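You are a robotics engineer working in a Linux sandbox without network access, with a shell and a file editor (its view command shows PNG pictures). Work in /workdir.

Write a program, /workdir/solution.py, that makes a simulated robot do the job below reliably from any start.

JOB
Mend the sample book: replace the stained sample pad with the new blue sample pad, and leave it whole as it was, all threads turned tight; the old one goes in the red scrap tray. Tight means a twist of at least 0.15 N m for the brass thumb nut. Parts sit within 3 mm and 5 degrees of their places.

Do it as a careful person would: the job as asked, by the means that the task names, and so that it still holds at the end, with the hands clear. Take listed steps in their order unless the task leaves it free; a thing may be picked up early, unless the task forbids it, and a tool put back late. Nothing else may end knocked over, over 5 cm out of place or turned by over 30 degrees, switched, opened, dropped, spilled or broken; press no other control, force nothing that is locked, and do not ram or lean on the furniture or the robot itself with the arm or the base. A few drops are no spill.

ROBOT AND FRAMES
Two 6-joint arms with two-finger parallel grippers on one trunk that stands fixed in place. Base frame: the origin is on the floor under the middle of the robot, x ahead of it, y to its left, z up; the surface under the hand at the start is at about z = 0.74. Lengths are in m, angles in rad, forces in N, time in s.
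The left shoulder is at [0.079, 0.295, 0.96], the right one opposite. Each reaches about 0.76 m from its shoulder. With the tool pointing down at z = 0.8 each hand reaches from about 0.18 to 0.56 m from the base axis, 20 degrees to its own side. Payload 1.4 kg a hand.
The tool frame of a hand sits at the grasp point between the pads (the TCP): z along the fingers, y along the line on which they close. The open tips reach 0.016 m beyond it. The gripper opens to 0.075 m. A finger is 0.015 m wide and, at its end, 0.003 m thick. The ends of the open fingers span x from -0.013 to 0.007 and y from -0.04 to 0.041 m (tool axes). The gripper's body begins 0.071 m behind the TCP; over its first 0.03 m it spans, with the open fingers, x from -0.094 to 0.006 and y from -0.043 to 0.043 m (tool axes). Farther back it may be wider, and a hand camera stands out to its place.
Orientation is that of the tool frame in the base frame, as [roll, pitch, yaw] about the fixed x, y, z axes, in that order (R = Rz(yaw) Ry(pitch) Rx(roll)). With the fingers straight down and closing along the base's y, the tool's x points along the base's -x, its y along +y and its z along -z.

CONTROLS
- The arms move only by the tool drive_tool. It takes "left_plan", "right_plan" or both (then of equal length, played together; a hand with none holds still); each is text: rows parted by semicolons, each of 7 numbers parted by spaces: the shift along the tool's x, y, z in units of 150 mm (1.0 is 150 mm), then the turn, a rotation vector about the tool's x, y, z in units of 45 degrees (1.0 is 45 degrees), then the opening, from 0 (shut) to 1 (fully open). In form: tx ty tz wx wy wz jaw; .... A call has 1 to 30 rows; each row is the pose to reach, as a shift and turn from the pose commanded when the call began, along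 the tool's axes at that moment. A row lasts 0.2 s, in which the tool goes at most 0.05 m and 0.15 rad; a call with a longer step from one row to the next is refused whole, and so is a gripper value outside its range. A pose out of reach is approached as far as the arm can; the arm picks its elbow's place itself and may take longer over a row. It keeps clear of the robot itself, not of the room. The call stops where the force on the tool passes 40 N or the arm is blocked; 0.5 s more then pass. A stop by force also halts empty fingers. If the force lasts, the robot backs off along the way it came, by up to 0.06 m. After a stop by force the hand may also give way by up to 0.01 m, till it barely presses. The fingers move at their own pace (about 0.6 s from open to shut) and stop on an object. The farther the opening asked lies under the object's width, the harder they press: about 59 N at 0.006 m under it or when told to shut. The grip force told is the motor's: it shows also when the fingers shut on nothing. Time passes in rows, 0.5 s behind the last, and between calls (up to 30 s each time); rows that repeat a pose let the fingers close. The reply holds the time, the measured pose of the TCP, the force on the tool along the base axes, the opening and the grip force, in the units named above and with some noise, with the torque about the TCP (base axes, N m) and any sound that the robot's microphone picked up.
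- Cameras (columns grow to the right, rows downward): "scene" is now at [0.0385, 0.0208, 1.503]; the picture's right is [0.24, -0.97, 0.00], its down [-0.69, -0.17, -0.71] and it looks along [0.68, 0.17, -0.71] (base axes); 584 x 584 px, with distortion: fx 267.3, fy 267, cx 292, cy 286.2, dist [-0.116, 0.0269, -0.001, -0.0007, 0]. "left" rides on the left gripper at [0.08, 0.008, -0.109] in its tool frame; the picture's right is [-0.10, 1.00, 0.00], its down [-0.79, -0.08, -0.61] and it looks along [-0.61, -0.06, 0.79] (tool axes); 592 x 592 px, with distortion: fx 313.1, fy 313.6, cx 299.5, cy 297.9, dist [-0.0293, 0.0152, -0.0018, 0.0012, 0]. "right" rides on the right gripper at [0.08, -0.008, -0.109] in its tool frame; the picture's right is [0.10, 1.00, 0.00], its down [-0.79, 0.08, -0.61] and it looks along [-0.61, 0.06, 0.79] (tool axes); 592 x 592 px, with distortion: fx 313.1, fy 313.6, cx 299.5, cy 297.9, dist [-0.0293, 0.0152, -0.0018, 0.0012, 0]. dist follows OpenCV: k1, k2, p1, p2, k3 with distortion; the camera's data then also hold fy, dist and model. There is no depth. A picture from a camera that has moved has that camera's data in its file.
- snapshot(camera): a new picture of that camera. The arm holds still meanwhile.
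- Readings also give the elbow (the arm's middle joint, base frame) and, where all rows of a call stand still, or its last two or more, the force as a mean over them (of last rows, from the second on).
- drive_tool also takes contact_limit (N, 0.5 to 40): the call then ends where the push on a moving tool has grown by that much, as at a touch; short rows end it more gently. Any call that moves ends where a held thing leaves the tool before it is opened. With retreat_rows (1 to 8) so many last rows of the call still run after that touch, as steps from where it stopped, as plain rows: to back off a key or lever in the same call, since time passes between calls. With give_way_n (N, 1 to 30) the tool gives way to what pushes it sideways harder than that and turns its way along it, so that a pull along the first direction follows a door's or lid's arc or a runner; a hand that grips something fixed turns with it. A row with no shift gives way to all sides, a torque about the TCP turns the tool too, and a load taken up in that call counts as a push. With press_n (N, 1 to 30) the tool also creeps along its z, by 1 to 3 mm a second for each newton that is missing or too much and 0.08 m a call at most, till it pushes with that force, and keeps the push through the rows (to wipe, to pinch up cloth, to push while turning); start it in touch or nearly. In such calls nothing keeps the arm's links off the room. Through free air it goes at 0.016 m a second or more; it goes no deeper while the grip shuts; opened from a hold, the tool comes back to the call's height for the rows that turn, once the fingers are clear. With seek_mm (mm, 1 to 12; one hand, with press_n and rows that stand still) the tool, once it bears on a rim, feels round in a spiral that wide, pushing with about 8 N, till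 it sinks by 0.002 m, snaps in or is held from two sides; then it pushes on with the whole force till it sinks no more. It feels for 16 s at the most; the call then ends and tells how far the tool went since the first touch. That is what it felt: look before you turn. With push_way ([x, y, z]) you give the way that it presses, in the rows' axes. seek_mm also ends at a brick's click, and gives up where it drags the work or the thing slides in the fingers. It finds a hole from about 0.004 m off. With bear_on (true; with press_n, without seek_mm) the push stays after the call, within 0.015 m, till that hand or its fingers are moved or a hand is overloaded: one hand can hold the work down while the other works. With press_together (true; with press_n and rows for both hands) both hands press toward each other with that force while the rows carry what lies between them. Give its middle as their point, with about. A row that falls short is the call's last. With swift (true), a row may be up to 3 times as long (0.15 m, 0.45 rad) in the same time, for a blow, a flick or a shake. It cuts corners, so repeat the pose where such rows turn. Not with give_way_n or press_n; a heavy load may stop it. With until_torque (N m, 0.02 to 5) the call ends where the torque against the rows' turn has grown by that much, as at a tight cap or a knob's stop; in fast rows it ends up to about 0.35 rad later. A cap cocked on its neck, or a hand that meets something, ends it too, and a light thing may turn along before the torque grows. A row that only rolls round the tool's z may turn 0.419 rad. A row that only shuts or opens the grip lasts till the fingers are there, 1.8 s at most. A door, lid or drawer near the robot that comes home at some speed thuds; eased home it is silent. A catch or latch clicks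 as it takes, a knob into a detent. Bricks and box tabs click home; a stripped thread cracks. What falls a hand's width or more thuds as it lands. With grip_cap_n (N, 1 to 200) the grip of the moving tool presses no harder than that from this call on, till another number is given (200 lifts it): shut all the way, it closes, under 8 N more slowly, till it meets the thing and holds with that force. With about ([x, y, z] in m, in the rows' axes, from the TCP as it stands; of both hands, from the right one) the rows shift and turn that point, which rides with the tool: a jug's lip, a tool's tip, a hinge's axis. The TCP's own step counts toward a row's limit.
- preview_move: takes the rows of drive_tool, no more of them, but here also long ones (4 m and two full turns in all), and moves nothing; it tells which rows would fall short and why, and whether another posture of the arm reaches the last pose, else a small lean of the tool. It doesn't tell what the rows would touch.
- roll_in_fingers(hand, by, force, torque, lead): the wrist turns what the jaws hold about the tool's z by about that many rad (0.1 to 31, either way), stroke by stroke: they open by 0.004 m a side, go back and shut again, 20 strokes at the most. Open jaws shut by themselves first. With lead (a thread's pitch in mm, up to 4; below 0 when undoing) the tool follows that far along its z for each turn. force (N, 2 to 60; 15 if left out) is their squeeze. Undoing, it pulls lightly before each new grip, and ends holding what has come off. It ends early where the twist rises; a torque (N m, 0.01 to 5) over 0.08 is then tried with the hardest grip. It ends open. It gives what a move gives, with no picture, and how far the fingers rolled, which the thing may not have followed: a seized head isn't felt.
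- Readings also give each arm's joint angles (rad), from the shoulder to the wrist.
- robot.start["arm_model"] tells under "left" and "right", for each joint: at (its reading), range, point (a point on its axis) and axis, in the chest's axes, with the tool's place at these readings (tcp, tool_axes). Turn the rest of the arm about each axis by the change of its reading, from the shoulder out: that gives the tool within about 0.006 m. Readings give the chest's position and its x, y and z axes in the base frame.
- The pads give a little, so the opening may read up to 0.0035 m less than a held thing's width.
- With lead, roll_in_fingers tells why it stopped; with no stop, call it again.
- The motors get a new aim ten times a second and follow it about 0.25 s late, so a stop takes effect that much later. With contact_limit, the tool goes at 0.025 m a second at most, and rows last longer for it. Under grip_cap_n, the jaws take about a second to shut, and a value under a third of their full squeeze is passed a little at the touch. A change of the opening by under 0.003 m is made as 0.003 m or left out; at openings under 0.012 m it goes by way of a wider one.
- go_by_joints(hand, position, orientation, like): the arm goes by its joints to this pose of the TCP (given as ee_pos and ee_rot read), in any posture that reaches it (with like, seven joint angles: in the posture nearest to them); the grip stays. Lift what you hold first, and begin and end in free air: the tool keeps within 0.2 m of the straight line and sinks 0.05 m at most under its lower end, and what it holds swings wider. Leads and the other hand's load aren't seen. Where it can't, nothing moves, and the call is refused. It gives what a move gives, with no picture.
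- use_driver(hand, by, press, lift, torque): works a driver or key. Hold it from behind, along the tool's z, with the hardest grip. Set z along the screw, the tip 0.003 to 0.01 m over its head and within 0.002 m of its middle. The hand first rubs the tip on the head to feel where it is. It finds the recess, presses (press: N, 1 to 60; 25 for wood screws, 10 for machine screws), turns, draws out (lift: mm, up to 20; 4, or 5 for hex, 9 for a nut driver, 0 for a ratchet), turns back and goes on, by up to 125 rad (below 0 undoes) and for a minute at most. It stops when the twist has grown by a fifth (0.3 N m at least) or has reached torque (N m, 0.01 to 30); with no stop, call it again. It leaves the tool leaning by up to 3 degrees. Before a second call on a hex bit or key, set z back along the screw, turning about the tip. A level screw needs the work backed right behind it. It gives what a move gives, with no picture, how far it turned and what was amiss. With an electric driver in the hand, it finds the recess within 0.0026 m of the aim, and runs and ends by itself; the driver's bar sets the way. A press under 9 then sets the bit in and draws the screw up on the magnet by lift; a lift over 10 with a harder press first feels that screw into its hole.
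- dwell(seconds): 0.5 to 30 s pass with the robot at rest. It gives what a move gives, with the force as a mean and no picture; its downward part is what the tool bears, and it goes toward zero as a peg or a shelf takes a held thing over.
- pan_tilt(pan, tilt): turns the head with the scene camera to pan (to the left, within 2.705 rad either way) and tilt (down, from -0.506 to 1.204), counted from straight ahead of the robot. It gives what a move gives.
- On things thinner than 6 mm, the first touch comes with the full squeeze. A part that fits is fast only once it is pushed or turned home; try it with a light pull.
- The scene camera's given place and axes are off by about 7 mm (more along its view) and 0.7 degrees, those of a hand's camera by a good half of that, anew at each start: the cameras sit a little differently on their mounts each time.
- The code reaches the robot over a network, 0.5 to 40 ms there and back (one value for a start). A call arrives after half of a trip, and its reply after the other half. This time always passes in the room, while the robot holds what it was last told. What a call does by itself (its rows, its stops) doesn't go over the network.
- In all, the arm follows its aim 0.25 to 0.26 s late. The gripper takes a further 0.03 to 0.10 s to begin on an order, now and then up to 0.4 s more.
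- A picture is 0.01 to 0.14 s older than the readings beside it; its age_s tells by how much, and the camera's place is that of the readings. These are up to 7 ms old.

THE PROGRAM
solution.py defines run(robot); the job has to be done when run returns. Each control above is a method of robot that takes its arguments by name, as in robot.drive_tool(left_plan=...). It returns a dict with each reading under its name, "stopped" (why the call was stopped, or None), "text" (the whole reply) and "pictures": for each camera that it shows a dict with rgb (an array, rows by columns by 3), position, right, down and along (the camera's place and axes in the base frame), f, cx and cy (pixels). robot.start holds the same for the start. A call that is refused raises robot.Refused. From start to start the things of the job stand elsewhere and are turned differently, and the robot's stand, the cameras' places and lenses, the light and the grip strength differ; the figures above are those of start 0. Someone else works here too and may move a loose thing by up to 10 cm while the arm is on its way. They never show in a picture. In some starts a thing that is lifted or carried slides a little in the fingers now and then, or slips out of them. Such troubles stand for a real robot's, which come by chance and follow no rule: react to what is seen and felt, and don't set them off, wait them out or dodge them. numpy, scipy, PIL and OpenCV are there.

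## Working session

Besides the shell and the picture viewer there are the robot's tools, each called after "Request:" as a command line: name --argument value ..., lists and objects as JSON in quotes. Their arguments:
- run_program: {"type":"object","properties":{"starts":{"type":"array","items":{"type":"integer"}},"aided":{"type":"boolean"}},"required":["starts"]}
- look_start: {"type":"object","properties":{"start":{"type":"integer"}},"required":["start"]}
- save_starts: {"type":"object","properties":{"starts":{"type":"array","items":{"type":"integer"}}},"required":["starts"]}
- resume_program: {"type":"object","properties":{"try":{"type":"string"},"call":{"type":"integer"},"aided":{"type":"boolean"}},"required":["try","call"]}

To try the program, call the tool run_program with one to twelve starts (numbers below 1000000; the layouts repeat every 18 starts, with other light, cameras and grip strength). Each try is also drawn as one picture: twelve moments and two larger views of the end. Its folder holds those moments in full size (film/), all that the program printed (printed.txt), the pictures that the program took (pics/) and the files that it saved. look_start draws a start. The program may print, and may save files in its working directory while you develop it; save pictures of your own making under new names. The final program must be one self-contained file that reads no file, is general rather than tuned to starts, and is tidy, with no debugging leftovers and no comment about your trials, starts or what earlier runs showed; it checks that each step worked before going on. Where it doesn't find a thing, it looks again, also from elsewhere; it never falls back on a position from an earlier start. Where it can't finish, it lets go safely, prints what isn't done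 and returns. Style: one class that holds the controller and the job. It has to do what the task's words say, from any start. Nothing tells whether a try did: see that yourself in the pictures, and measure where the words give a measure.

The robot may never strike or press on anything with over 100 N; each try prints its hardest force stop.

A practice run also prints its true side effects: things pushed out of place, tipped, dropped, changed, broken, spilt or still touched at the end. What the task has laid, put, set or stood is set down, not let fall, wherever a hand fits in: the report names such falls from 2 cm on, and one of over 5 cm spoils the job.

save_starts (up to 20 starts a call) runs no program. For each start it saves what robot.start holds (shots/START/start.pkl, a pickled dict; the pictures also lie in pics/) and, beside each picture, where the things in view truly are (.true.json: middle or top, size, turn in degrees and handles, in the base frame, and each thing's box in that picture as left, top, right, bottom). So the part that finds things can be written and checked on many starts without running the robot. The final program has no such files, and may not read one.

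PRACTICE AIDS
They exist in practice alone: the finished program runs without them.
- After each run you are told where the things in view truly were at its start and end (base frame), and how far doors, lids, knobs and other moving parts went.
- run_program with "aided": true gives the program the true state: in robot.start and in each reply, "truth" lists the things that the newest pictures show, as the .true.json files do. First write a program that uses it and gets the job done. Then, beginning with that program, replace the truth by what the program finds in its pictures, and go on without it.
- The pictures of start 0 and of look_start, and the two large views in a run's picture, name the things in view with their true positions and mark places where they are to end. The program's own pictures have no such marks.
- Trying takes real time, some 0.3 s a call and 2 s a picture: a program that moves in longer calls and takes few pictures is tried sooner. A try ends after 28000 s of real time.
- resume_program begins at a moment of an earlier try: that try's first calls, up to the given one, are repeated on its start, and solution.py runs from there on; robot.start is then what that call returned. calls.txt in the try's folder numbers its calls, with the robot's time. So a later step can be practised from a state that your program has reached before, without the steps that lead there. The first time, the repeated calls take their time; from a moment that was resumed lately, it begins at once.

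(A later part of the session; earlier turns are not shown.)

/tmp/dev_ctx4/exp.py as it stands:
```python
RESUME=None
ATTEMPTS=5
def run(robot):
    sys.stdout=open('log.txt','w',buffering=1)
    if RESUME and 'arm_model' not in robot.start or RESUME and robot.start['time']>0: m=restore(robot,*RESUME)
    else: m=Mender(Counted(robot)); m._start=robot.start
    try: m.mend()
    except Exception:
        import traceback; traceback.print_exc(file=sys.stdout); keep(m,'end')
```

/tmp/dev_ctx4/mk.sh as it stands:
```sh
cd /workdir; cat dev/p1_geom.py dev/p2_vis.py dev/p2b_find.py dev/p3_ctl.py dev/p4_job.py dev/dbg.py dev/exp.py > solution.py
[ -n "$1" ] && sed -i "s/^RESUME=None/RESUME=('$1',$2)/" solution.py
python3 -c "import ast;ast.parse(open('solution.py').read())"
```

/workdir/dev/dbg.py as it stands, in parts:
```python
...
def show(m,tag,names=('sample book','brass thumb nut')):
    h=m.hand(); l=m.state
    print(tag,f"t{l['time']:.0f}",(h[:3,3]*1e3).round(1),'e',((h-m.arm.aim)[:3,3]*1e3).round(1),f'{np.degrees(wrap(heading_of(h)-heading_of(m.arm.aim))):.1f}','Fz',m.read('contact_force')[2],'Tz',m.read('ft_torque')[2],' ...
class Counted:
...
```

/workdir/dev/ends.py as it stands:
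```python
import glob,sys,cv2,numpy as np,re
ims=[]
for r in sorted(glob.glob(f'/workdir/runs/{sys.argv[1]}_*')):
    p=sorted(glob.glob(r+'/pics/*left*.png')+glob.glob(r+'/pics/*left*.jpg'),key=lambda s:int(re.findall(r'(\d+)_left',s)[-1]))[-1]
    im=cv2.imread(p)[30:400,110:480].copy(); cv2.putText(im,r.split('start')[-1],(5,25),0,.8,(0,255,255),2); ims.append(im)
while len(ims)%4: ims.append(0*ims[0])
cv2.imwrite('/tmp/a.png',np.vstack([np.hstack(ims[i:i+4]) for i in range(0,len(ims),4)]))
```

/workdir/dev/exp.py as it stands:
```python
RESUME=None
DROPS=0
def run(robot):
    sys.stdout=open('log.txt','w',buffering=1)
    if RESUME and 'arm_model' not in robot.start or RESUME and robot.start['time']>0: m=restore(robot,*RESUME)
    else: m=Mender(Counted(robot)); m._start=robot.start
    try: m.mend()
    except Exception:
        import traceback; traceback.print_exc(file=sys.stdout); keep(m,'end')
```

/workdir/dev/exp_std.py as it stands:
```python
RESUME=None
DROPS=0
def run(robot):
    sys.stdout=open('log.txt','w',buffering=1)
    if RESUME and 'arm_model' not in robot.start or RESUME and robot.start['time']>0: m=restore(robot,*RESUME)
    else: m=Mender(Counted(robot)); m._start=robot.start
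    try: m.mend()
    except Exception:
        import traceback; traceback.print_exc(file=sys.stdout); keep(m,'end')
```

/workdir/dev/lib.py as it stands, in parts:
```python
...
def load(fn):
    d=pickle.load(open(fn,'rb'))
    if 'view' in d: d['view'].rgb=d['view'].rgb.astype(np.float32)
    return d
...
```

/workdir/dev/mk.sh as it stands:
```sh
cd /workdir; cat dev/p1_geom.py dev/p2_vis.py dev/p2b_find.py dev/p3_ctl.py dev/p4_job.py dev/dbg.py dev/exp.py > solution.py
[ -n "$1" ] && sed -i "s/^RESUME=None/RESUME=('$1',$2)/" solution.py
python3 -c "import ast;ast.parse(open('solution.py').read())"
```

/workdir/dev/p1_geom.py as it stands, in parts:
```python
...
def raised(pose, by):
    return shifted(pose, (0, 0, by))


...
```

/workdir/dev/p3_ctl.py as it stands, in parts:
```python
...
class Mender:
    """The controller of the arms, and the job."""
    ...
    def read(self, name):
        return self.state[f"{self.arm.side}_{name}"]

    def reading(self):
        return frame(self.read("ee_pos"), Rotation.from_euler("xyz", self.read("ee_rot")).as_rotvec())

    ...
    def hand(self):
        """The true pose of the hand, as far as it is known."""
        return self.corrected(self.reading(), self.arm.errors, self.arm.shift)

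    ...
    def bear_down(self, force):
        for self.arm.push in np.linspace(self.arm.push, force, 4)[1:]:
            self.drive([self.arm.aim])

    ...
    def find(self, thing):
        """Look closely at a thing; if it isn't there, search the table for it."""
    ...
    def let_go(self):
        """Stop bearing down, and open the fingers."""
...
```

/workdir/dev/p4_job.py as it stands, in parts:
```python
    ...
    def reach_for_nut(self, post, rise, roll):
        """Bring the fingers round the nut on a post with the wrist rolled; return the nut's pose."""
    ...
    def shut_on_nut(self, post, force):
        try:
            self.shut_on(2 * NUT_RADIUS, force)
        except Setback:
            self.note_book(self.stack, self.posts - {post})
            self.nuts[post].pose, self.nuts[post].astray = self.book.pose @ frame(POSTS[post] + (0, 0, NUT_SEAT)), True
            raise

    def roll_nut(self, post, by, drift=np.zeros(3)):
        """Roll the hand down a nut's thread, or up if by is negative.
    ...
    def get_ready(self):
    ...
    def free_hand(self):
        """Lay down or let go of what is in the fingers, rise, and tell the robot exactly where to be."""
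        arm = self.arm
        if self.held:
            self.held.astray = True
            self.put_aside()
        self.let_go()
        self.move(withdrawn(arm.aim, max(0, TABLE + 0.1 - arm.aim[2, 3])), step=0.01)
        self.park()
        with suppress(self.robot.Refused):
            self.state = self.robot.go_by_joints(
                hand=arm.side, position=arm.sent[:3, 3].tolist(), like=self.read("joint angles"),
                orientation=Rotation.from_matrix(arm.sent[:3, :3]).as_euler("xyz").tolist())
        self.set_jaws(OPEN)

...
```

Request:
run_program --starts '[300,301,302,303,304,305,306,307,308,309,310,311]'

```text
start 300: the program ran to its end; ended at 1694 s after 1171 calls; force stops 0; side effects: none; picture: runs/041_start300/film.png
truly, at the start (base frame, m): sample book middle [0.505, 0.163, 0.77], turned -74.0 degrees; red sample pad middle [0.505, 0.163, 0.754], turned -74.0 degrees; green sample pad middle [0.505, 0.163, 0.766], turned -74.0 degrees; blue sample pad middle [0.599, 0.358, 0.758], turned -93.0 degrees; front cover middle [0.505, 0.163, 0.788], turned -74.0 degrees; brass thumb nut middle [0.506, 0.216, 0.799], turned -74.0 degrees; brass thumb nut middle [0.535, 0.12, 0.799], turned -74.0 degrees; stained sample pad middle [0.505, 0.163, 0.778], turned -74.0 degrees; scrap tray top [0.556, -0.128, 0.744], turned -93.0 degrees; spare pad board middle [0.547, 0.38, 0.746], turned -82.0 degrees; red scrap tray middle [0.556, -0.128, 0.755], turned -93.0 degrees
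truly, at the end (base frame, m): sample book middle [0.502, 0.162, 0.77], turned -74.0 degrees; red sample pad middle [0.502, 0.162, 0.754], turned -73.0 degrees; green sample pad middle [0.502, 0.162, 0.766], turned -73.0 degrees; blue sample pad middle [0.502, 0.162, 0.778], turned -74.0 degrees; front cover middle [0.502, 0.161, 0.788], turned -74.0 degrees; brass thumb nut middle [0.503, 0.214, 0.799], turned 34.0 degrees; brass thumb nut middle [0.531, 0.118, 0.799], turned 27.0 degrees; stained sample pad middle [0.558, -0.131, 0.75], turned -93.0 degrees; scrap tray top [0.556, -0.128, 0.744], turned -93.0 degrees; spare pad board middle [0.547, 0.38, 0.746], turned -82.0 degrees; red scrap tray middle [0.556, -0.128, 0.755], turned -93.0 degrees
Setback: the stained pad wasn't seen well from all sides.
The sample book is mended.

start 301: the program ran to its end; ended at 1706 s after 1188 calls; force stops 0; side effects: none; picture: runs/041_start301/film.png
truly, at the start (base frame, m): sample book middle [0.522, 0.099, 0.77], turned -124.0 degrees; red sample pad middle [0.522, 0.099, 0.754], turned -124.0 degrees; green sample pad middle [0.522, 0.099, 0.766], turned -124.0 degrees; blue sample pad middle [0.645, 0.417, 0.758], turned -173.0 degrees; front cover middle [0.522, 0.099, 0.788], turned -124.0 degrees; brass thumb nut middle [0.563, 0.132, 0.799], turned -124.0 degrees; brass thumb nut middle [0.507, 0.049, 0.799], turned -124.0 degrees; stained sample pad middle [0.522, 0.099, 0.778], turned -124.0 degrees; scrap tray top [0.609, -0.151, 0.744], turned -65.0 degrees; red scrap tray middle [0.609, -0.151, 0.755], turned -65.0 degrees; spare pad board middle [0.59, 0.375, 0.746], turned -96.0 degrees
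truly, at the end (base frame, m): sample book middle [0.52, 0.099, 0.77], turned -124.0 degrees; red sample pad middle [0.52, 0.1, 0.754], turned -124.0 degrees; green sample pad middle [0.52, 0.1, 0.766], turned -124.0 degrees; blue sample pad middle [0.52, 0.099, 0.778], turned -124.0 degrees; front cover middle [0.52, 0.099, 0.788], turned -124.0 degrees; brass thumb nut middle [0.561, 0.132, 0.799], turned 36.0 degrees; brass thumb nut middle [0.505, 0.049, 0.799], turned -22.0 degrees; stained sample pad middle [0.594, -0.126, 0.75], turned -20.0 degrees; scrap tray top [0.609, -0.151, 0.744], turned -65.0 degrees; spare pad board middle [0.59, 0.375, 0.746], turned -96.0 degrees; red scrap tray middle [0.609, -0.151, 0.755], turned -65.0 degrees
Setback: the stained pad slipped out of the fingers.
The sample book is mended.

start 302: the program ran to its end; ended at 1687 s after 1207 calls; force stops 0; side effects: none; picture: runs/041_start302/film.png
truly, at the start (base frame, m): sample book middle [0.533, 0.109, 0.77], turned -67.0 degrees; red sample pad middle [0.533, 0.109, 0.754], turned -67.0 degrees; green sample pad middle [0.533, 0.109, 0.766], turned -67.0 degrees; blue sample pad middle [0.639, 0.277, 0.758], turned -135.0 degrees; front cover middle [0.533, 0.109, 0.788], turned -67.0 degrees; brass thumb nut middle [0.528, 0.161, 0.799], turned -67.0 degrees; brass thumb nut middle [0.567, 0.069, 0.799], turned -67.0 degrees; stained sample pad middle [0.533, 0.109, 0.778], turned -67.0 degrees; scrap tray top [0.602, -0.127, 0.744], turned -84.0 degrees; red scrap tray middle [0.602, -0.127, 0.755], turned -84.0 degrees; spare pad board middle [0.61, 0.372, 0.746], turned -79.0 degrees
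truly, at the end (base frame, m): sample book middle [0.531, 0.11, 0.77], turned -66.0 degrees; red sample pad middle [0.532, 0.11, 0.754], turned -67.0 degrees; green sample pad middle [0.531, 0.109, 0.766], turned -66.0 degrees; blue sample pad middle [0.532, 0.11, 0.778], turned -66.0 degrees; front cover middle [0.532, 0.11, 0.788], turned -66.0 degrees; brass thumb nut middle [0.526, 0.162, 0.799], turned 88.0 degrees; brass thumb nut middle [0.566, 0.071, 0.799], turned 39.0 degrees; stained sample pad middle [0.595, -0.145, 0.75], turned -98.0 degrees; scrap tray top [0.603, -0.127, 0.744], turned -84.0 degrees; spare pad board middle [0.611, 0.371, 0.746], turned -79.0 degrees; red scrap tray middle [0.603, -0.127, 0.755], turned -84.0 degrees
The sample book is mended.

start 303: the program ran to its end; ended at 1566 s after 1071 calls; force stops 0; side effects: none; picture: runs/041_start303/film.png
truly, at the start (base frame, m): sample book middle [0.47, 0.135, 0.77], turned -36.0 degrees; red sample pad middle [0.47, 0.135, 0.754], turned -36.0 degrees; green sample pad middle [0.47, 0.135, 0.766], turned -36.0 degrees; blue sample pad middle [0.561, 0.314, 0.758], turned 143.0 degrees; front cover middle [0.47, 0.135, 0.788], turned -36.0 degrees; brass thumb nut middle [0.44, 0.178, 0.799], turned -36.0 degrees; brass thumb nut middle [0.52, 0.118, 0.799], turned -36.0 degrees; stained sample pad middle [0.47, 0.135, 0.778], turned -36.0 degrees; scrap tray top [0.506, -0.126, 0.744], turned -64.0 degrees; red scrap tray middle [0.506, -0.126, 0.755], turned -64.0 degrees; spare pad board middle [0.542, 0.362, 0.746], turned -67.0 degrees
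truly, at the end (base frame, m): sample book middle [0.468, 0.134, 0.77], turned -37.0 degrees; red sample pad middle [0.468, 0.134, 0.754], turned -37.0 degrees; green sample pad middle [0.468, 0.133, 0.766], turned -37.0 degrees; blue sample pad middle [0.468, 0.134, 0.778], turned -37.0 degrees; front cover middle [0.468, 0.134, 0.788], turned -37.0 degrees; brass thumb nut middle [0.437, 0.177, 0.799], turned 118.0 degrees; brass thumb nut middle [0.517, 0.117, 0.799], turned 79.0 degrees; stained sample pad middle [0.508, -0.126, 0.75], turned 116.0 degrees; scrap tray top [0.506, -0.126, 0.744], turned -64.0 degrees; spare pad board middle [0.542, 0.362, 0.746], turned -67.0 degrees; red scrap tray middle [0.506, -0.126, 0.755], turned -64.0 degrees
The sample book is mended.

start 304: the program ran to its end; ended at 1646 s after 1199 calls; force stops 0; side effects: none; picture: runs/041_start304/film.png
truly, at the start (base frame, m): sample book middle [0.511, 0.114, 0.77], turned -79.0 degrees; red sample pad middle [0.511, 0.114, 0.754], turned -79.0 degrees; green sample pad middle [0.511, 0.114, 0.766], turned -79.0 degrees; blue sample pad middle [0.67, 0.317, 0.758], turned 41.0 degrees; front cover middle [0.511, 0.114, 0.788], turned -79.0 degrees; brass thumb nut middle [0.517, 0.166, 0.799], turned -79.0 degrees; brass thumb nut middle [0.536, 0.068, 0.799], turned -79.0 degrees; stained sample pad middle [0.511, 0.114, 0.778], turned -79.0 degrees; scrap tray top [0.612, -0.145, 0.744], turned -72.0 degrees; red scrap tray middle [0.612, -0.145, 0.755], turned -72.0 degrees
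truly, at the end (base frame, m): sample book middle [0.508, 0.112, 0.77], turned -80.0 degrees; red sample pad middle [0.508, 0.112, 0.754], turned -80.0 degrees; green sample pad middle [0.508, 0.112, 0.766], turned -80.0 degrees; blue sample pad middle [0.508, 0.111, 0.778], turned -80.0 degrees; front cover middle [0.508, 0.112, 0.788], turned -79.0 degrees; brass thumb nut middle [0.514, 0.164, 0.799], turned 84.0 degrees; brass thumb nut middle [0.532, 0.065, 0.799], turned 24.0 degrees; stained sample pad middle [0.62, -0.158, 0.75], turned 139.0 degrees; scrap tray top [0.612, -0.145, 0.744], turned -72.0 degrees; spare pad board middle [0.635, 0.35, 0.746], turned -96.0 degrees; red scrap tray middle [0.612, -0.145, 0.755], turned -72.0 degrees
The sample book is mended.

start 305: the program ran to its end; ended at 1586 s after 1082 calls; force stops 0; side effects: none; picture: runs/041_start305/film.png
truly, at the start (base frame, m): sample book middle [0.451, 0.178, 0.77], turned -92.0 degrees; red sample pad middle [0.451, 0.178, 0.754], turned -92.0 degrees; green sample pad middle [0.451, 0.178, 0.766], turned -92.0 degrees; blue sample pad middle [0.502, 0.372, 0.758], turned 69.0 degrees; front cover middle [0.451, 0.178, 0.788], turned -92.0 degrees; brass thumb nut middle [0.469, 0.227, 0.799], turned -92.0 degrees; brass thumb nut middle [0.466, 0.128, 0.799], turned -92.0 degrees; stained sample pad middle [0.451, 0.178, 0.778], turned -92.0 degrees; scrap tray top [0.499, -0.159, 0.744], turned -68.0 degrees; spare pad board middle [0.482, 0.386, 0.746], turned -110.0 degrees; red scrap tray middle [0.499, -0.159, 0.755], turned -68.0 degrees
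truly, at the end (base frame, m): sample book middle [0.448, 0.178, 0.77], turned -92.0 degrees; red sample pad middle [0.448, 0.178, 0.754], turned -92.0 degrees; green sample pad middle [0.448, 0.178, 0.766], turned -92.0 degrees; blue sample pad middle [0.448, 0.178, 0.778], turned -92.0 degrees; front cover middle [0.448, 0.178, 0.788], turned -92.0 degrees; brass thumb nut middle [0.466, 0.227, 0.799], turned 149.0 degrees; brass thumb nut middle [0.462, 0.127, 0.799], turned -41.0 degrees; stained sample pad middle [0.502, -0.162, 0.75], turned 112.0 degrees; scrap tray top [0.499, -0.159, 0.744], turned -68.0 degrees; spare pad board middle [0.482, 0.386, 0.746], turned -110.0 degrees; red scrap tray middle [0.499, -0.159, 0.755], turned -68.0 degrees
The sample book is mended.

start 306: the program ran to its end; ended at 1679 s after 1165 calls; force stops 0; side effects: none; picture: runs/041_start306/film.png
truly, at the start (base frame, m): sample book middle [0.473, 0.164, 0.77], turned -143.0 degrees; red sample pad middle [0.473, 0.164, 0.754], turned -143.0 degrees; green sample pad middle [0.473, 0.164, 0.766], turned -143.0 degrees; blue sample pad middle [0.631, 0.443, 0.752], turned 113.0 degrees; front cover middle [0.473, 0.164, 0.788], turned -143.0 degrees; brass thumb nut middle [0.522, 0.182, 0.799], turned -143.0 degrees; brass thumb nut middle [0.443, 0.121, 0.799], turned -143.0 degrees; stained sample pad middle [0.473, 0.164, 0.778], turned -143.0 degrees; scrap tray top [0.559, -0.139, 0.744], turned -87.0 degrees; red scrap tray middle [0.559, -0.139, 0.755], turned -87.0 degrees; spare pad board middle [0.559, 0.379, 0.746], turned -76.0 degrees
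truly, at the end (base frame, m): sample book middle [0.47, 0.164, 0.77], turned -143.0 degrees; red sample pad middle [0.47, 0.164, 0.754], turned -142.0 degrees; green sample pad middle [0.47, 0.164, 0.766], turned -142.0 degrees; blue sample pad middle [0.47, 0.164, 0.778], turned -142.0 degrees; front cover middle [0.469, 0.164, 0.788], turned -143.0 degrees; brass thumb nut middle [0.519, 0.182, 0.799], turned -42.0 degrees; brass thumb nut middle [0.44, 0.121, 0.799], turned 133.0 degrees; stained sample pad middle [0.558, -0.142, 0.75], turned -87.0 degrees; scrap tray top [0.559, -0.139, 0.744], turned -87.0 degrees; spare pad board middle [0.556, 0.377, 0.746], turned -74.0 degrees; red scrap tray middle [0.559, -0.139, 0.755], turned -87.0 degrees
The sample book is mended.

start 307: the program ran to its end; ended at 1703 s after 1218 calls; force stops 0; side effects: none; picture: runs/041_start307/film.png
truly, at the start (base frame, m): sample book middle [0.544, 0.117, 0.77], turned -137.0 degrees; red sample pad middle [0.544, 0.117, 0.754], turned -137.0 degrees; green sample pad middle [0.544, 0.117, 0.766], turned -137.0 degrees; blue sample pad middle [0.603, 0.294, 0.758], turned -55.0 degrees; front cover middle [0.544, 0.117, 0.788], turned -137.0 degrees; brass thumb nut middle [0.591, 0.14, 0.799], turned -137.0 degrees; brass thumb nut middle [0.519, 0.071, 0.799], turned -137.0 degrees; stained sample pad middle [0.544, 0.117, 0.778], turned -137.0 degrees; scrap tray top [0.565, -0.107, 0.744], turned -81.0 degrees; spare pad board middle [0.597, 0.342, 0.746], turned -107.0 degrees; red scrap tray middle [0.565, -0.107, 0.755], turned -81.0 degrees
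truly, at the end (base frame, m): sample book middle [0.542, 0.114, 0.77], turned -138.0 degrees; red sample pad middle [0.542, 0.115, 0.754], turned -138.0 degrees; green sample pad middle [0.542, 0.115, 0.766], turned -138.0 degrees; blue sample pad middle [0.542, 0.113, 0.778], turned -138.0 degrees; front cover middle [0.542, 0.115, 0.788], turned -137.0 degrees; brass thumb nut middle [0.59, 0.136, 0.799], turned -26.0 degrees; brass thumb nut middle [0.516, 0.069, 0.799], turned -31.0 degrees; stained sample pad middle [0.542, -0.129, 0.75], turned -81.0 degrees; scrap tray top [0.565, -0.107, 0.744], turned -81.0 degrees; spare pad board middle [0.596, 0.342, 0.746], turned -107.0 degrees; red scrap tray middle [0.565, -0.107, 0.755], turned -81.0 degrees
The sample book is mended.

start 308: the program ran to its end; ended at 1648 s after 1158 calls; force stops 0; side effects: none; picture: runs/041_start308/film.png
truly, at the start (base frame, m): sample book middle [0.514, 0.093, 0.77], turned -127.0 degrees; red sample pad middle [0.514, 0.093, 0.754], turned -127.0 degrees; green sample pad middle [0.514, 0.093, 0.766], turned -127.0 degrees; blue sample pad middle [0.592, 0.324, 0.758], turned -169.0 degrees; front cover middle [0.514, 0.093, 0.788], turned -127.0 degrees; brass thumb nut middle [0.557, 0.123, 0.799], turned -127.0 degrees; brass thumb nut middle [0.497, 0.044, 0.799], turned -127.0 degrees; stained sample pad middle [0.514, 0.093, 0.778], turned -127.0 degrees; scrap tray top [0.534, -0.152, 0.744], turned -77.0 degrees; red scrap tray middle [0.534, -0.152, 0.755], turned -77.0 degrees; spare pad board middle [0.616, 0.388, 0.746], turned -82.0 degrees
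truly, at the end (base frame, m): sample book middle [0.513, 0.095, 0.77], turned -127.0 degrees; red sample pad middle [0.513, 0.094, 0.754], turned -127.0 degrees; green sample pad middle [0.513, 0.094, 0.766], turned -127.0 degrees; blue sample pad middle [0.513, 0.094, 0.778], turned -127.0 degrees; front cover middle [0.514, 0.094, 0.788], turned -127.0 degrees; brass thumb nut middle [0.556, 0.125, 0.799], turned 36.0 degrees; brass thumb nut middle [0.496, 0.045, 0.799], turned -18.0 degrees; stained sample pad middle [0.534, -0.152, 0.75], turned 103.0 degrees; scrap tray top [0.534, -0.152, 0.744], turned -77.0 degrees; red scrap tray middle [0.534, -0.152, 0.755], turned -77.0 degrees; spare pad board middle [0.616, 0.388, 0.746], turned -82.0 degrees
The sample book is mended.

start 309: the program ran to its end; ended at 1558 s after 1043 calls; force stops 0; side effects: none; picture: runs/041_start309/film.png
truly, at the start (base frame, m): sample book middle [0.516, 0.134, 0.77], turned -104.0 degrees; red sample pad middle [0.516, 0.134, 0.754], turned -104.0 degrees; green sample pad middle [0.516, 0.134, 0.766], turned -104.0 degrees; blue sample pad middle [0.638, 0.456, 0.758], turned 1.0 degrees; front cover middle [0.516, 0.134, 0.788], turned -104.0 degrees; brass thumb nut middle [0.544, 0.178, 0.799], turned -104.0 degrees; brass thumb nut middle [0.519, 0.081, 0.799], turned -104.0 degrees; stained sample pad middle [0.516, 0.134, 0.778], turned -104.0 degrees; scrap tray top [0.583, -0.134, 0.744], turned -115.0 degrees; red scrap tray middle [0.583, -0.134, 0.755], turned -115.0 degrees; spare pad board middle [0.639, 0.371, 0.746], turned -80.0 degrees
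truly, at the end (base frame, m): sample book middle [0.514, 0.133, 0.77], turned -104.0 degrees; red sample pad middle [0.513, 0.133, 0.754], turned -104.0 degrees; green sample pad middle [0.513, 0.134, 0.766], turned -104.0 degrees; blue sample pad middle [0.513, 0.133, 0.778], turned -104.0 degrees; front cover middle [0.514, 0.133, 0.788], turned -105.0 degrees; brass thumb nut middle [0.542, 0.177, 0.799], turned 46.0 degrees; brass thumb nut middle [0.517, 0.081, 0.799], turned 0.0 degrees; stained sample pad middle [0.543, -0.151, 0.75], turned -116.0 degrees; scrap tray top [0.583, -0.134, 0.744], turned -115.0 degrees; spare pad board middle [0.639, 0.371, 0.746], turned -80.0 degrees; red scrap tray middle [0.583, -0.134, 0.755], turned -115.0 degrees
The sample book is mended.

start 310: the program ran to its end; ended at 1563 s after 1066 calls; force stops 0; side effects: none; picture: runs/041_start310/film.png
truly, at the start (base frame, m): sample book middle [0.552, 0.236, 0.77], turned -146.0 degrees; red sample pad middle [0.552, 0.236, 0.754], turned -146.0 degrees; green sample pad middle [0.552, 0.236, 0.766], turned -146.0 degrees; blue sample pad middle [0.673, 0.596, 0.758], turned 151.0 degrees; front cover middle [0.552, 0.236, 0.788], turned -146.0 degrees; brass thumb nut middle [0.602, 0.251, 0.799], turned -146.0 degrees; brass thumb nut middle [0.52, 0.194, 0.799], turned -146.0 degrees; stained sample pad middle [0.552, 0.236, 0.778], turned -146.0 degrees; scrap tray top [0.631, 0.003, 0.744], turned -81.0 degrees; red scrap tray middle [0.631, 0.003, 0.755], turned -81.0 degrees
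truly, at the end (base frame, m): sample book middle [0.551, 0.235, 0.77], turned -146.0 degrees; red sample pad middle [0.551, 0.235, 0.754], turned -146.0 degrees; green sample pad middle [0.551, 0.234, 0.766], turned -146.0 degrees; blue sample pad middle [0.551, 0.234, 0.778], turned -146.0 degrees; front cover middle [0.551, 0.234, 0.788], turned -146.0 degrees; brass thumb nut middle [0.602, 0.249, 0.799], turned -42.0 degrees; brass thumb nut middle [0.519, 0.193, 0.799], turned -96.0 degrees; stained sample pad middle [0.631, 0.016, 0.75], turned -36.0 degrees; scrap tray top [0.631, 0.003, 0.744], turned -81.0 degrees; spare pad board middle [0.634, 0.51, 0.746], turned -92.0 degrees
The sample book is mended.

start 311: the program ran to its end; ended at 1572 s after 1086 calls; force stops 0; side effects: none; picture: runs/041_start311/film.png
truly, at the start (base frame, m): sample book middle [0.467, 0.199, 0.77], turned -52.0 degrees; red sample pad middle [0.467, 0.199, 0.754], turned -52.0 degrees; green sample pad middle [0.467, 0.199, 0.766], turned -52.0 degrees; blue sample pad middle [0.554, 0.514, 0.758], turned -130.0 degrees; front cover middle [0.467, 0.199, 0.788], turned -52.0 degrees; brass thumb nut middle [0.449, 0.248, 0.799], turned -52.0 degrees; brass thumb nut middle [0.511, 0.17, 0.799], turned -52.0 degrees; stained sample pad middle [0.467, 0.199, 0.778], turned -52.0 degrees; scrap tray top [0.485, -0.065, 0.744], turned -105.0 degrees; red scrap tray middle [0.485, -0.065, 0.755], turned -105.0 degrees; spare pad board middle [0.534, 0.45, 0.746], turned -82.0 degrees
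truly, at the end (base frame, m): sample book middle [0.466, 0.196, 0.77], turned -52.0 degrees; red sample pad middle [0.466, 0.196, 0.754], turned -52.0 degrees; green sample pad middle [0.466, 0.196, 0.766], turned -52.0 degrees; blue sample pad middle [0.466, 0.195, 0.778], turned -52.0 degrees; front cover middle [0.466, 0.196, 0.788], turned -52.0 degrees; brass thumb nut middle [0.448, 0.245, 0.799], turned 107.0 degrees; brass thumb nut middle [0.51, 0.166, 0.799], turned -5.0 degrees; stained sample pad middle [0.469, -0.076, 0.75], turned -105.0 degrees; scrap tray top [0.485, -0.065, 0.744], turned -105.0 degrees; spare pad board middle [0.533, 0.45, 0.746], turned -82.0 degrees; red scrap tray middle [0.485, -0.065, 0.755], turned -105.0 degrees
The sample book is mended.
```

```bash
cd /workdir; python3 dev/ends.py 041; python3 -c "
import cv2; im=cv2.imread('/tmp/a.png'); cv2.imwrite('/tmp/a.png',cv2.resize(im,None,fx=.8,fy=.8,interpolation=cv2.INTER_AREA))"
cat > dev/exp_measure.py <<'EOF'
RESUME=None
DROPS=0
def run(robot):
    sys.stdout=open('log.txt','w',buffering=1)
    try:
        start=pickle.load(open(f"/workdir/shots/{RESUME[0].split('start')[1]}/start.pkl",'rb'))
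        m=Mender(Record(start=start)); m._start=start; m.robot=Counted(robot); m.state=robot.start
        for m.arm in (m.right,m.left):
            a=m.arm; a.sent=raised(m.reading(),.01); a.aim=a.sent.copy()
            m.state=m.robot.go_by_joints(hand=a.side,position=a.sent[:3,3].tolist(),like=m.read('joint angles'),orientation=Rotation.from_matrix(a.sent[:3,:3]).as_euler('xyz').tolist())
        m.get_ready()
        def rel():
            T=m.state['truth']; b=[t for t in T if t['name']=='sample book'][0]
            n=min([t for t in T if 'nut' in t['name']],key=lambda t:norm(t['centre']-m.hand()[:3,3]))
            return n['yaw']-b['yaw'],b['yaw']
        for post in (1,0):
            m.reach_for_nut(post,0,-.5); m.roll_nut(post,.27)
            E=[(m.roll_nut(post,-.09),m.read('ft_torque')[2]) for _ in range(3)]; idle,tz=np.mean(E,0)
            m.shut_on_nut(post,200); m.bear_down(26); r0,b0=rel(); out=[]
            for k in range(14):
                e=m.roll_nut(post,-np.radians(1.5))-idle; r,b=rel()
                out.append(f"{e:.2f}/{tz-m.read('ft_torque')[2]:.2f}/{(r-r0+180)%360-180:.0f}")
            print('R post',post,'twist by wrist lag/by torque reading/nut turned:',' '.join(out),'book turned',b-b0)
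            m.let_go(); m.find(m.book)
    except Exception:
        import traceback; traceback.print_exc(file=sys.stdout)
EOF
cp dev/exp_measure.py dev/exp.py; sh dev/mk.sh 041_start301 1188; cp dev/exp_std.py dev/exp.py
```

```text
(no output)
```

View /tmp/a.png

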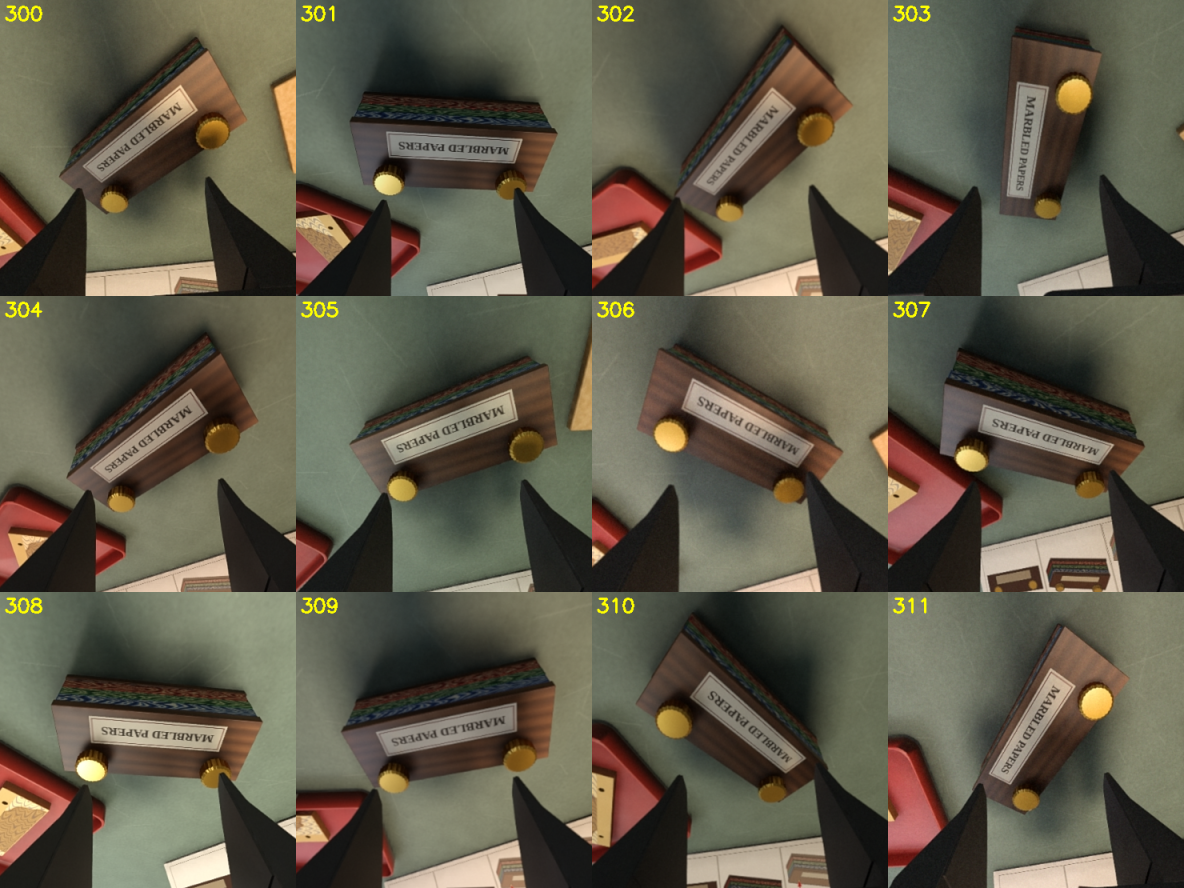

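Request:
save_starts --starts '[301,307]'

```text
shots/301: start.pkl, pics/000_scene.true.json, pics/000_right.true.json, pics/000_left.true.json
shots/307: start.pkl, pics/000_scene.true.json, pics/000_right.true.json, pics/000_left.true.json
```

Request:
resume_program --try "041_start301" --call 1188 --aided true

```text
start 301: the program ran to its end; ended at 1901 s after 153 calls; force stops 0; side effects: none; picture: runs/043_start301/film.png
truly, at the start (base frame, m): sample book middle [0.522, 0.099, 0.77], turned -124.0 degrees; red sample pad middle [0.522, 0.099, 0.754], turned -124.0 degrees; green sample pad middle [0.522, 0.099, 0.766], turned -124.0 degrees; blue sample pad middle [0.645, 0.417, 0.758], turned -173.0 degrees; front cover middle [0.522, 0.099, 0.788], turned -124.0 degrees; brass thumb nut middle [0.563, 0.132, 0.799], turned -124.0 degrees; brass thumb nut middle [0.507, 0.049, 0.799], turned -124.0 degrees; stained sample pad middle [0.522, 0.099, 0.778], turned -124.0 degrees; scrap tray top [0.609, -0.151, 0.744], turned -65.0 degrees; red scrap tray middle [0.609, -0.151, 0.755], turned -65.0 degrees; spare pad board middle [0.59, 0.375, 0.746], turned -96.0 degrees
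truly, at the end (base frame, m): sample book middle [0.364, 0.16, 0.77], turned -113.0 degrees; red sample pad middle [0.363, 0.161, 0.754], turned -113.0 degrees; green sample pad middle [0.363, 0.16, 0.766], turned -113.0 degrees; blue sample pad middle [0.364, 0.16, 0.778], turned -113.0 degrees; front cover middle [0.364, 0.161, 0.788], turned -113.0 degrees; brass thumb nut middle [0.398, 0.2, 0.799], turned 61.0 degrees; brass thumb nut middle [0.359, 0.108, 0.799], turned 1.0 degrees; stained sample pad middle [0.594, -0.126, 0.75], turned -20.0 degrees; scrap tray top [0.609, -0.151, 0.744], turned -65.0 degrees; spare pad board middle [0.59, 0.375, 0.746], turned -96.0 degrees; red scrap tray middle [0.609, -0.151, 0.755], turned -65.0 degrees
```

```bash
cd /workdir; grep "^R\|Error\|Setback" runs/042*/log.txt | cut -c1-330; cp dev/old/final_v2.py solution.py; md5sum solution.py
```

```text
6d3d7937a6795e715f740c95dd182d4d  solution.pygrep: runs/042*/log.txt: No such file or directory
```

```bash
cd /workdir; grep "^R\|Error\|Setback" runs/043*/log.txt | cut -c1-330; md5sum solution.py runs/041_start301/solution.py
```

```text
R post 1 twist by wrist lag/by torque reading/nut turned: -0.08/-0.07/0 0.01/0.01/0 0.12/0.10/0 0.18/0.18/0 0.25/0.16/0 0.29/0.22/1 0.28/0.25/2 0.36/0.24/3 0.32/0.19/4 0.32/0.22/6 0.29/0.19/8 0.25/0.33/9 0.26/0.18/11 0.23/0.17/12 book turned 0.0
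R post 0 twist by wrist lag/by torque reading/nut turned: 0.14/0.11/0 0.11/0.10/0 0.10/0.16/0 0.13/0.05/0 0.13/0.11/0 0.11/0.05/2 0.12/-0.02/3 0.14/0.07/4 0.11/0.05/6 0.14/0.06/7 0.08/0.12/9 0.10/0.07/11 0.12/0.10/12 0.12/0.05/13 book turned 1.0
6d3d7937a6795e715f740c95dd182d4d  solution.py
6d3d7937a6795e715f740c95dd182d4d  runs/041_start301/solution.py
```

```bash
cd /workdir; md5sum solution.py dev/old/final_v2.py; cat dev/exp_measure.py; cat dev/mk.sh; grep "^R" runs/043*/log.txt | head -80
```

```text
6d3d7937a6795e715f740c95dd182d4d  solution.py
6d3d7937a6795e715f740c95dd182d4d  dev/old/final_v2.py
RESUME=None
DROPS=0
def run(robot):
    sys.stdout=open('log.txt','w',buffering=1)
    try:
        start=pickle.load(open(f"/workdir/shots/{RESUME[0].split('start')[1]}/start.pkl",'rb'))
        m=Mender(Record(start=start)); m._start=start; m.robot=Counted(robot); m.state=robot.start
        for m.arm in (m.right,m.left):
            a=m.arm; a.sent=raised(m.reading(),.01); a.aim=a.sent.copy()
            m.state=m.robot.go_by_joints(hand=a.side,position=a.sent[:3,3].tolist(),like=m.read('joint angles'),orientation=Rotation.from_matrix(a.sent[:3,:3]).as_euler('xyz').tolist())
        m.get_ready()
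        def rel():
            T=m.state['truth']; b=[t for t in T if t['name']=='sample book'][0]
            n=min([t for t in T if 'nut' in t['name']],key=lambda t:norm(t['centre']-m.hand()[:3,3]))
            return n['yaw']-b['yaw'],b['yaw']
        for post in (1,0):
            m.reach_for_nut(post,0,-.5); m.roll_nut(post,.27)
            E=[(m.roll_nut(post,-.09),m.read('ft_torque')[2]) for _ in range(3)]; idle,tz=np.mean(E,0)
            m.shut_on_nut(post,200); m.bear_down(26); r0,b0=rel(); out=[]
            for k in range(14):
                e=m.roll_nut(post,-np.radians(1.5))-idle; r,b=rel()
                out.append(f"{e:.2f}/{tz-m.read('ft_torque')[2]:.2f}/{(r-r0+180)%360-180:.0f}")
            print('R post',post,'twist by wrist lag/by torque reading/nut turned:',' '.join(out),'book turned',b-b0)
            m.let_go(); m.find(m.book)
    except Exception:
        import traceback; traceback.print_exc(file=sys.stdout)
cd /workdir; cat dev/p1_geom.py dev/p2_vis.py dev/p2b_find.py dev/p3_ctl.py dev/p4_job.py dev/dbg.py dev/exp.py > solution.py
[ -n "$1" ] && sed -i "s/^RESUME=None/RESUME=('$1',$2)/" solution.py
python3 -c "import ast;ast.parse(open('solution.py').read())"
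R post 1 twist by wrist lag/by torque reading/nut turned: -0.08/-0.07/0 0.01/0.01/0 0.12/0.10/0 0.18/0.18/0 0.25/0.16/0 0.29/0.22/1 0.28/0.25/2 0.36/0.24/3 0.32/0.19/4 0.32/0.22/6 0.29/0.19/8 0.25/0.33/9 0.26/0.18/11 0.23/0.17/12 book turned 0.0
R post 0 twist by wrist lag/by torque reading/nut turned: 0.14/0.11/0 0.11/0.10/0 0.10/0.16/0 0.13/0.05/0 0.13/0.11/0 0.11/0.05/2 0.12/-0.02/3 0.14/0.07/4 0.11/0.05/6 0.14/0.06/7 0.08/0.12/9 0.10/0.07/11 0.12/0.10/12 0.12/0.05/13 book turned 1.0
```

```bash
cd /workdir; wc -l solution.py; grep -n "def " solution.py | sed -n 1,200p
```

```text
1874 solution.py
71:def frame(place=(0, 0, 0), turn=(0, 0, 0)):
78:def upright(place, yaw):
82:def shifted(pose, by):
86:def raised(pose, by):
90:def withdrawn(hand, by):
96:def at_height(pose, z):
100:def levelled(pose, z=None):
104:def apart(a, b):
108:def apply(pose, points):
112:def twist(pose):
116:def yaw_of(pose):
120:def tilt_of(pose):
124:def wrap(angle):
128:def hand_pose(place, heading, pitch=0.0):
133:def heading_of(hand):
139:def arm_geometry(start, side):
157:def tool_for(arm, joints):
164:def joints_for(arm, tool):
182:def view_of(picture):
191:def project(view, points, pose=np.eye(4)):
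202:def sample(image, pixels):
208:def in_sight(view, pixels):
214:def box_corners(low, high):
218:def hull_mask(view, pose, solids):
226:def gripper_solids(opening):
235:def line(a, b, outward, kind, step=0.012):
242:def rectangle(half_x, y0, y1, z, kind):
250:def arc(centre, radius, kind, count, middle=0.0, span=2 * np.pi):
256:def facing_edges(eye, size, z):
267:def corner_edges(eye, size, z0, z1):
274:def cover_edges(z):
279:def model_of(pieces, knobs=()):
284:def finger_model(opening):
295:def book_model(top, nuts):
297:    def model(eye):
305:def hole_edges(z):
309:def outline(eye, size, hue, rounding=0.0):
319:def pad_marks():
325:def blue_pad_model(eye):
329:def pale_pad_model(eye):
333:def tray_model(eye):
337:def cover_model(eye):
341:def nut_model(eye):
355:def behind_nut(points, eye, foot):
364:def edge_profiles(view, pose, shape, reach):
396:def best_shift(edges, moved, stiffness, scatter, blurs, count):
418:def fit_edges(view, guess, shape, doubt):
456:def doubt_of(across, height, tilt, yaw, about=(0, 0, 0)):
465:def grid_over(area):
470:def cells_of(points):
475:def tints(rgb, seen):
485:def top_view(view, grid):
493:def likeness(colours, colour):
500:def mean_under(mask, values, seen):
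507:def spot(view, thing, grid, allowed):
532:def right_way_round(view, pose, top):
544:def wires_of(size):
555:def silhouette(view, thing):
564:def sum_inside(sums, wires):
576:def fit_solid(views, thing, allowed):
581:    def covered(turns, middles):
609:def hole_in_top(view, pose):
619:def resting_nut(pose, views):
630:def block(x, y, z, place=(0, 0, 0)):
635:def thing_of(name, size, shape, patches, **more):
646:def tray_walls():
652:def coat(size, colour, *heights):
656:def corners_of(thing):
661:def lies_low(thing):
666:def points_in(solids):
673:def hand_bulk(opening):
677:def gap_to(thing, points):
683:def top_under(thing, points):
694:def opening_for(width):
698:def grips_on(thing):
708:def grips_round(nut, pitches=np.pi / 24 * np.arange(-24, 24)):
720:    def __init__(self, robot):
752:    def note_book(self, stack, posts):
768:    def read(self, name):
771:    def reading(self):
774:    def corrected(self, reading, errors, shift):
778:    def hand(self):
782:    def bearing(self, pose):
785:    def distance(self, pose):
788:    def sag_at(self, pose):
792:    def ahead(self, bearing, distance, height=0.0):
795:    def nearer(self, pose, by):
799:    def reachable(self, pose, margin=0.06):
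806:    def past_table_end(self, pose):
811:    def within_reach(self, pose, spare):
820:    def others(self, thing):
823:    def bulk(self):
828:    def ground(self, points):
831:    def room_for(self, poses, but=None, bulk=None):
840:    def clear_of_trunk(self, pose):
848:    def possible(self, pose, thing, opening=None):
859:    def command_for(self, pose):
869:    def plan_for(self, commands):
874:    def drive(self, path, **options):
894:    def check_load(self):
900:    def path(self, start, goal, step=0.025, turn=0.13):
914:    def move(self, *goals, step=0.025):
918:    def travel(self, goal):
926:    def skim(self, *corners):
937:    def carry(self, goal):
949:    def settle(self, goal, within=(0.0007, 0.0007, 0.001), tries=6):
958:    def go(self, goal):
962:    def set_jaws(self, opening, force=200):
966:    def bear_down(self, force):
970:    def park(self):
974:    def use(self, arm):
981:    def hand_view(self):
989:    def view_past_load(self):
1003:    def in_plain_sight(self, thing):
1007:    def doubt_about(self, thing):
1019:    def track(self, thing, view=None):
1028:    def recognise(self, thing, view):
1044:    def make_out(self, thing, views):
1062:    def viewpoint(self, thing, side, pitch=None, distance=None):
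1080:    def look_at(self, thing, side):
1086:    def inspect(self, thing):
1102:    def survey(self):
1118:    def over_table(self, points, margin=0.006):
1121:    def without_twins(self, view, thing):
1134:    def matches_in(self, views, thing, grid=None, floor=None):
1140:    def find(self, thing):
1155:    def calibrate_mount(self):
1167:    def calibrate_joints(self, thing):
1183:        def unpack(values):
1186:        def misfit(values):
1203:    def free_spots(self, thing, near, yaws):
1220:    def rest_spots(self, thing):
1225:    def choose_grip(self, thing, goals, grips=grips_on):
1234:    def reach_for(self, thing, grip, width):
1252:    def shut_on(self, width, force):
1257:    def close_on(self, thing, grip, width, force=200):
1261:    def take_up(self, thing, pose):
1267:    def pick(self, thing, grip):
1280:    def let_go(self):
1290:    def set_down(self, goal, onto=None):
1308:    def put_aside(self):
1316:    def rake(self, thing):
1345:    def drag_clear(self, thing):
1357:        def merit(by):
1375:    def bring_into_the_open(self, thing):
1382:    def plan_carry(self, thing, goals):
1392:    def pick_squarely(self, part):
1404:    def book_grips(self):
1412:    def slide_book(self, *route):
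1434:    def draw_book_from(self, thing):
1445:    def book_is_at(self, pose, distance, angle):
1448:    def choose_bench(self):
1454:        def cost(bench):
1464:    def fetch_book(self):
1476:    def return_book(self):
1486:    def take_off(self, part):
1494:    def high_grip(self, part, pose):
1502:    def lift_off(self, part, pose):
1521:    def beside_posts(self, by):
1526:    def put_on(self, part):
1544:    def rock_down(self, centre, floor):
1567:    def reach_for_nut(self, post, rise, roll):
1579:    def shut_on_nut(self, post, force):
1587:    def roll_nut(self, post, by, drift=np.zeros(3)):
1598:    def spin_nut(self, post, by, rise, place):
1608:    def wrench(self, post, by, push):
1634:    def unscrew(self, post):
1654:    def start_nut(self, post):
1689:    def screw_down(self, post):
1696:    def tighten(self, post):
1707:    def tray_spots(self, pad):
1715:    def lies_in_tray(self, pad):
1718:    def scrap(self):
1743:    def get_ready(self):
1755:    def work(self):
1786:    def free_hand(self):
1801:    def is_back_on(self, part):
1812:    def retrieve(self, part):
1829:    def lay_flat(self, part):
1843:    def righting_grip(self, nut):
1857:    def mend(self):
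1873:def run(robot):
```

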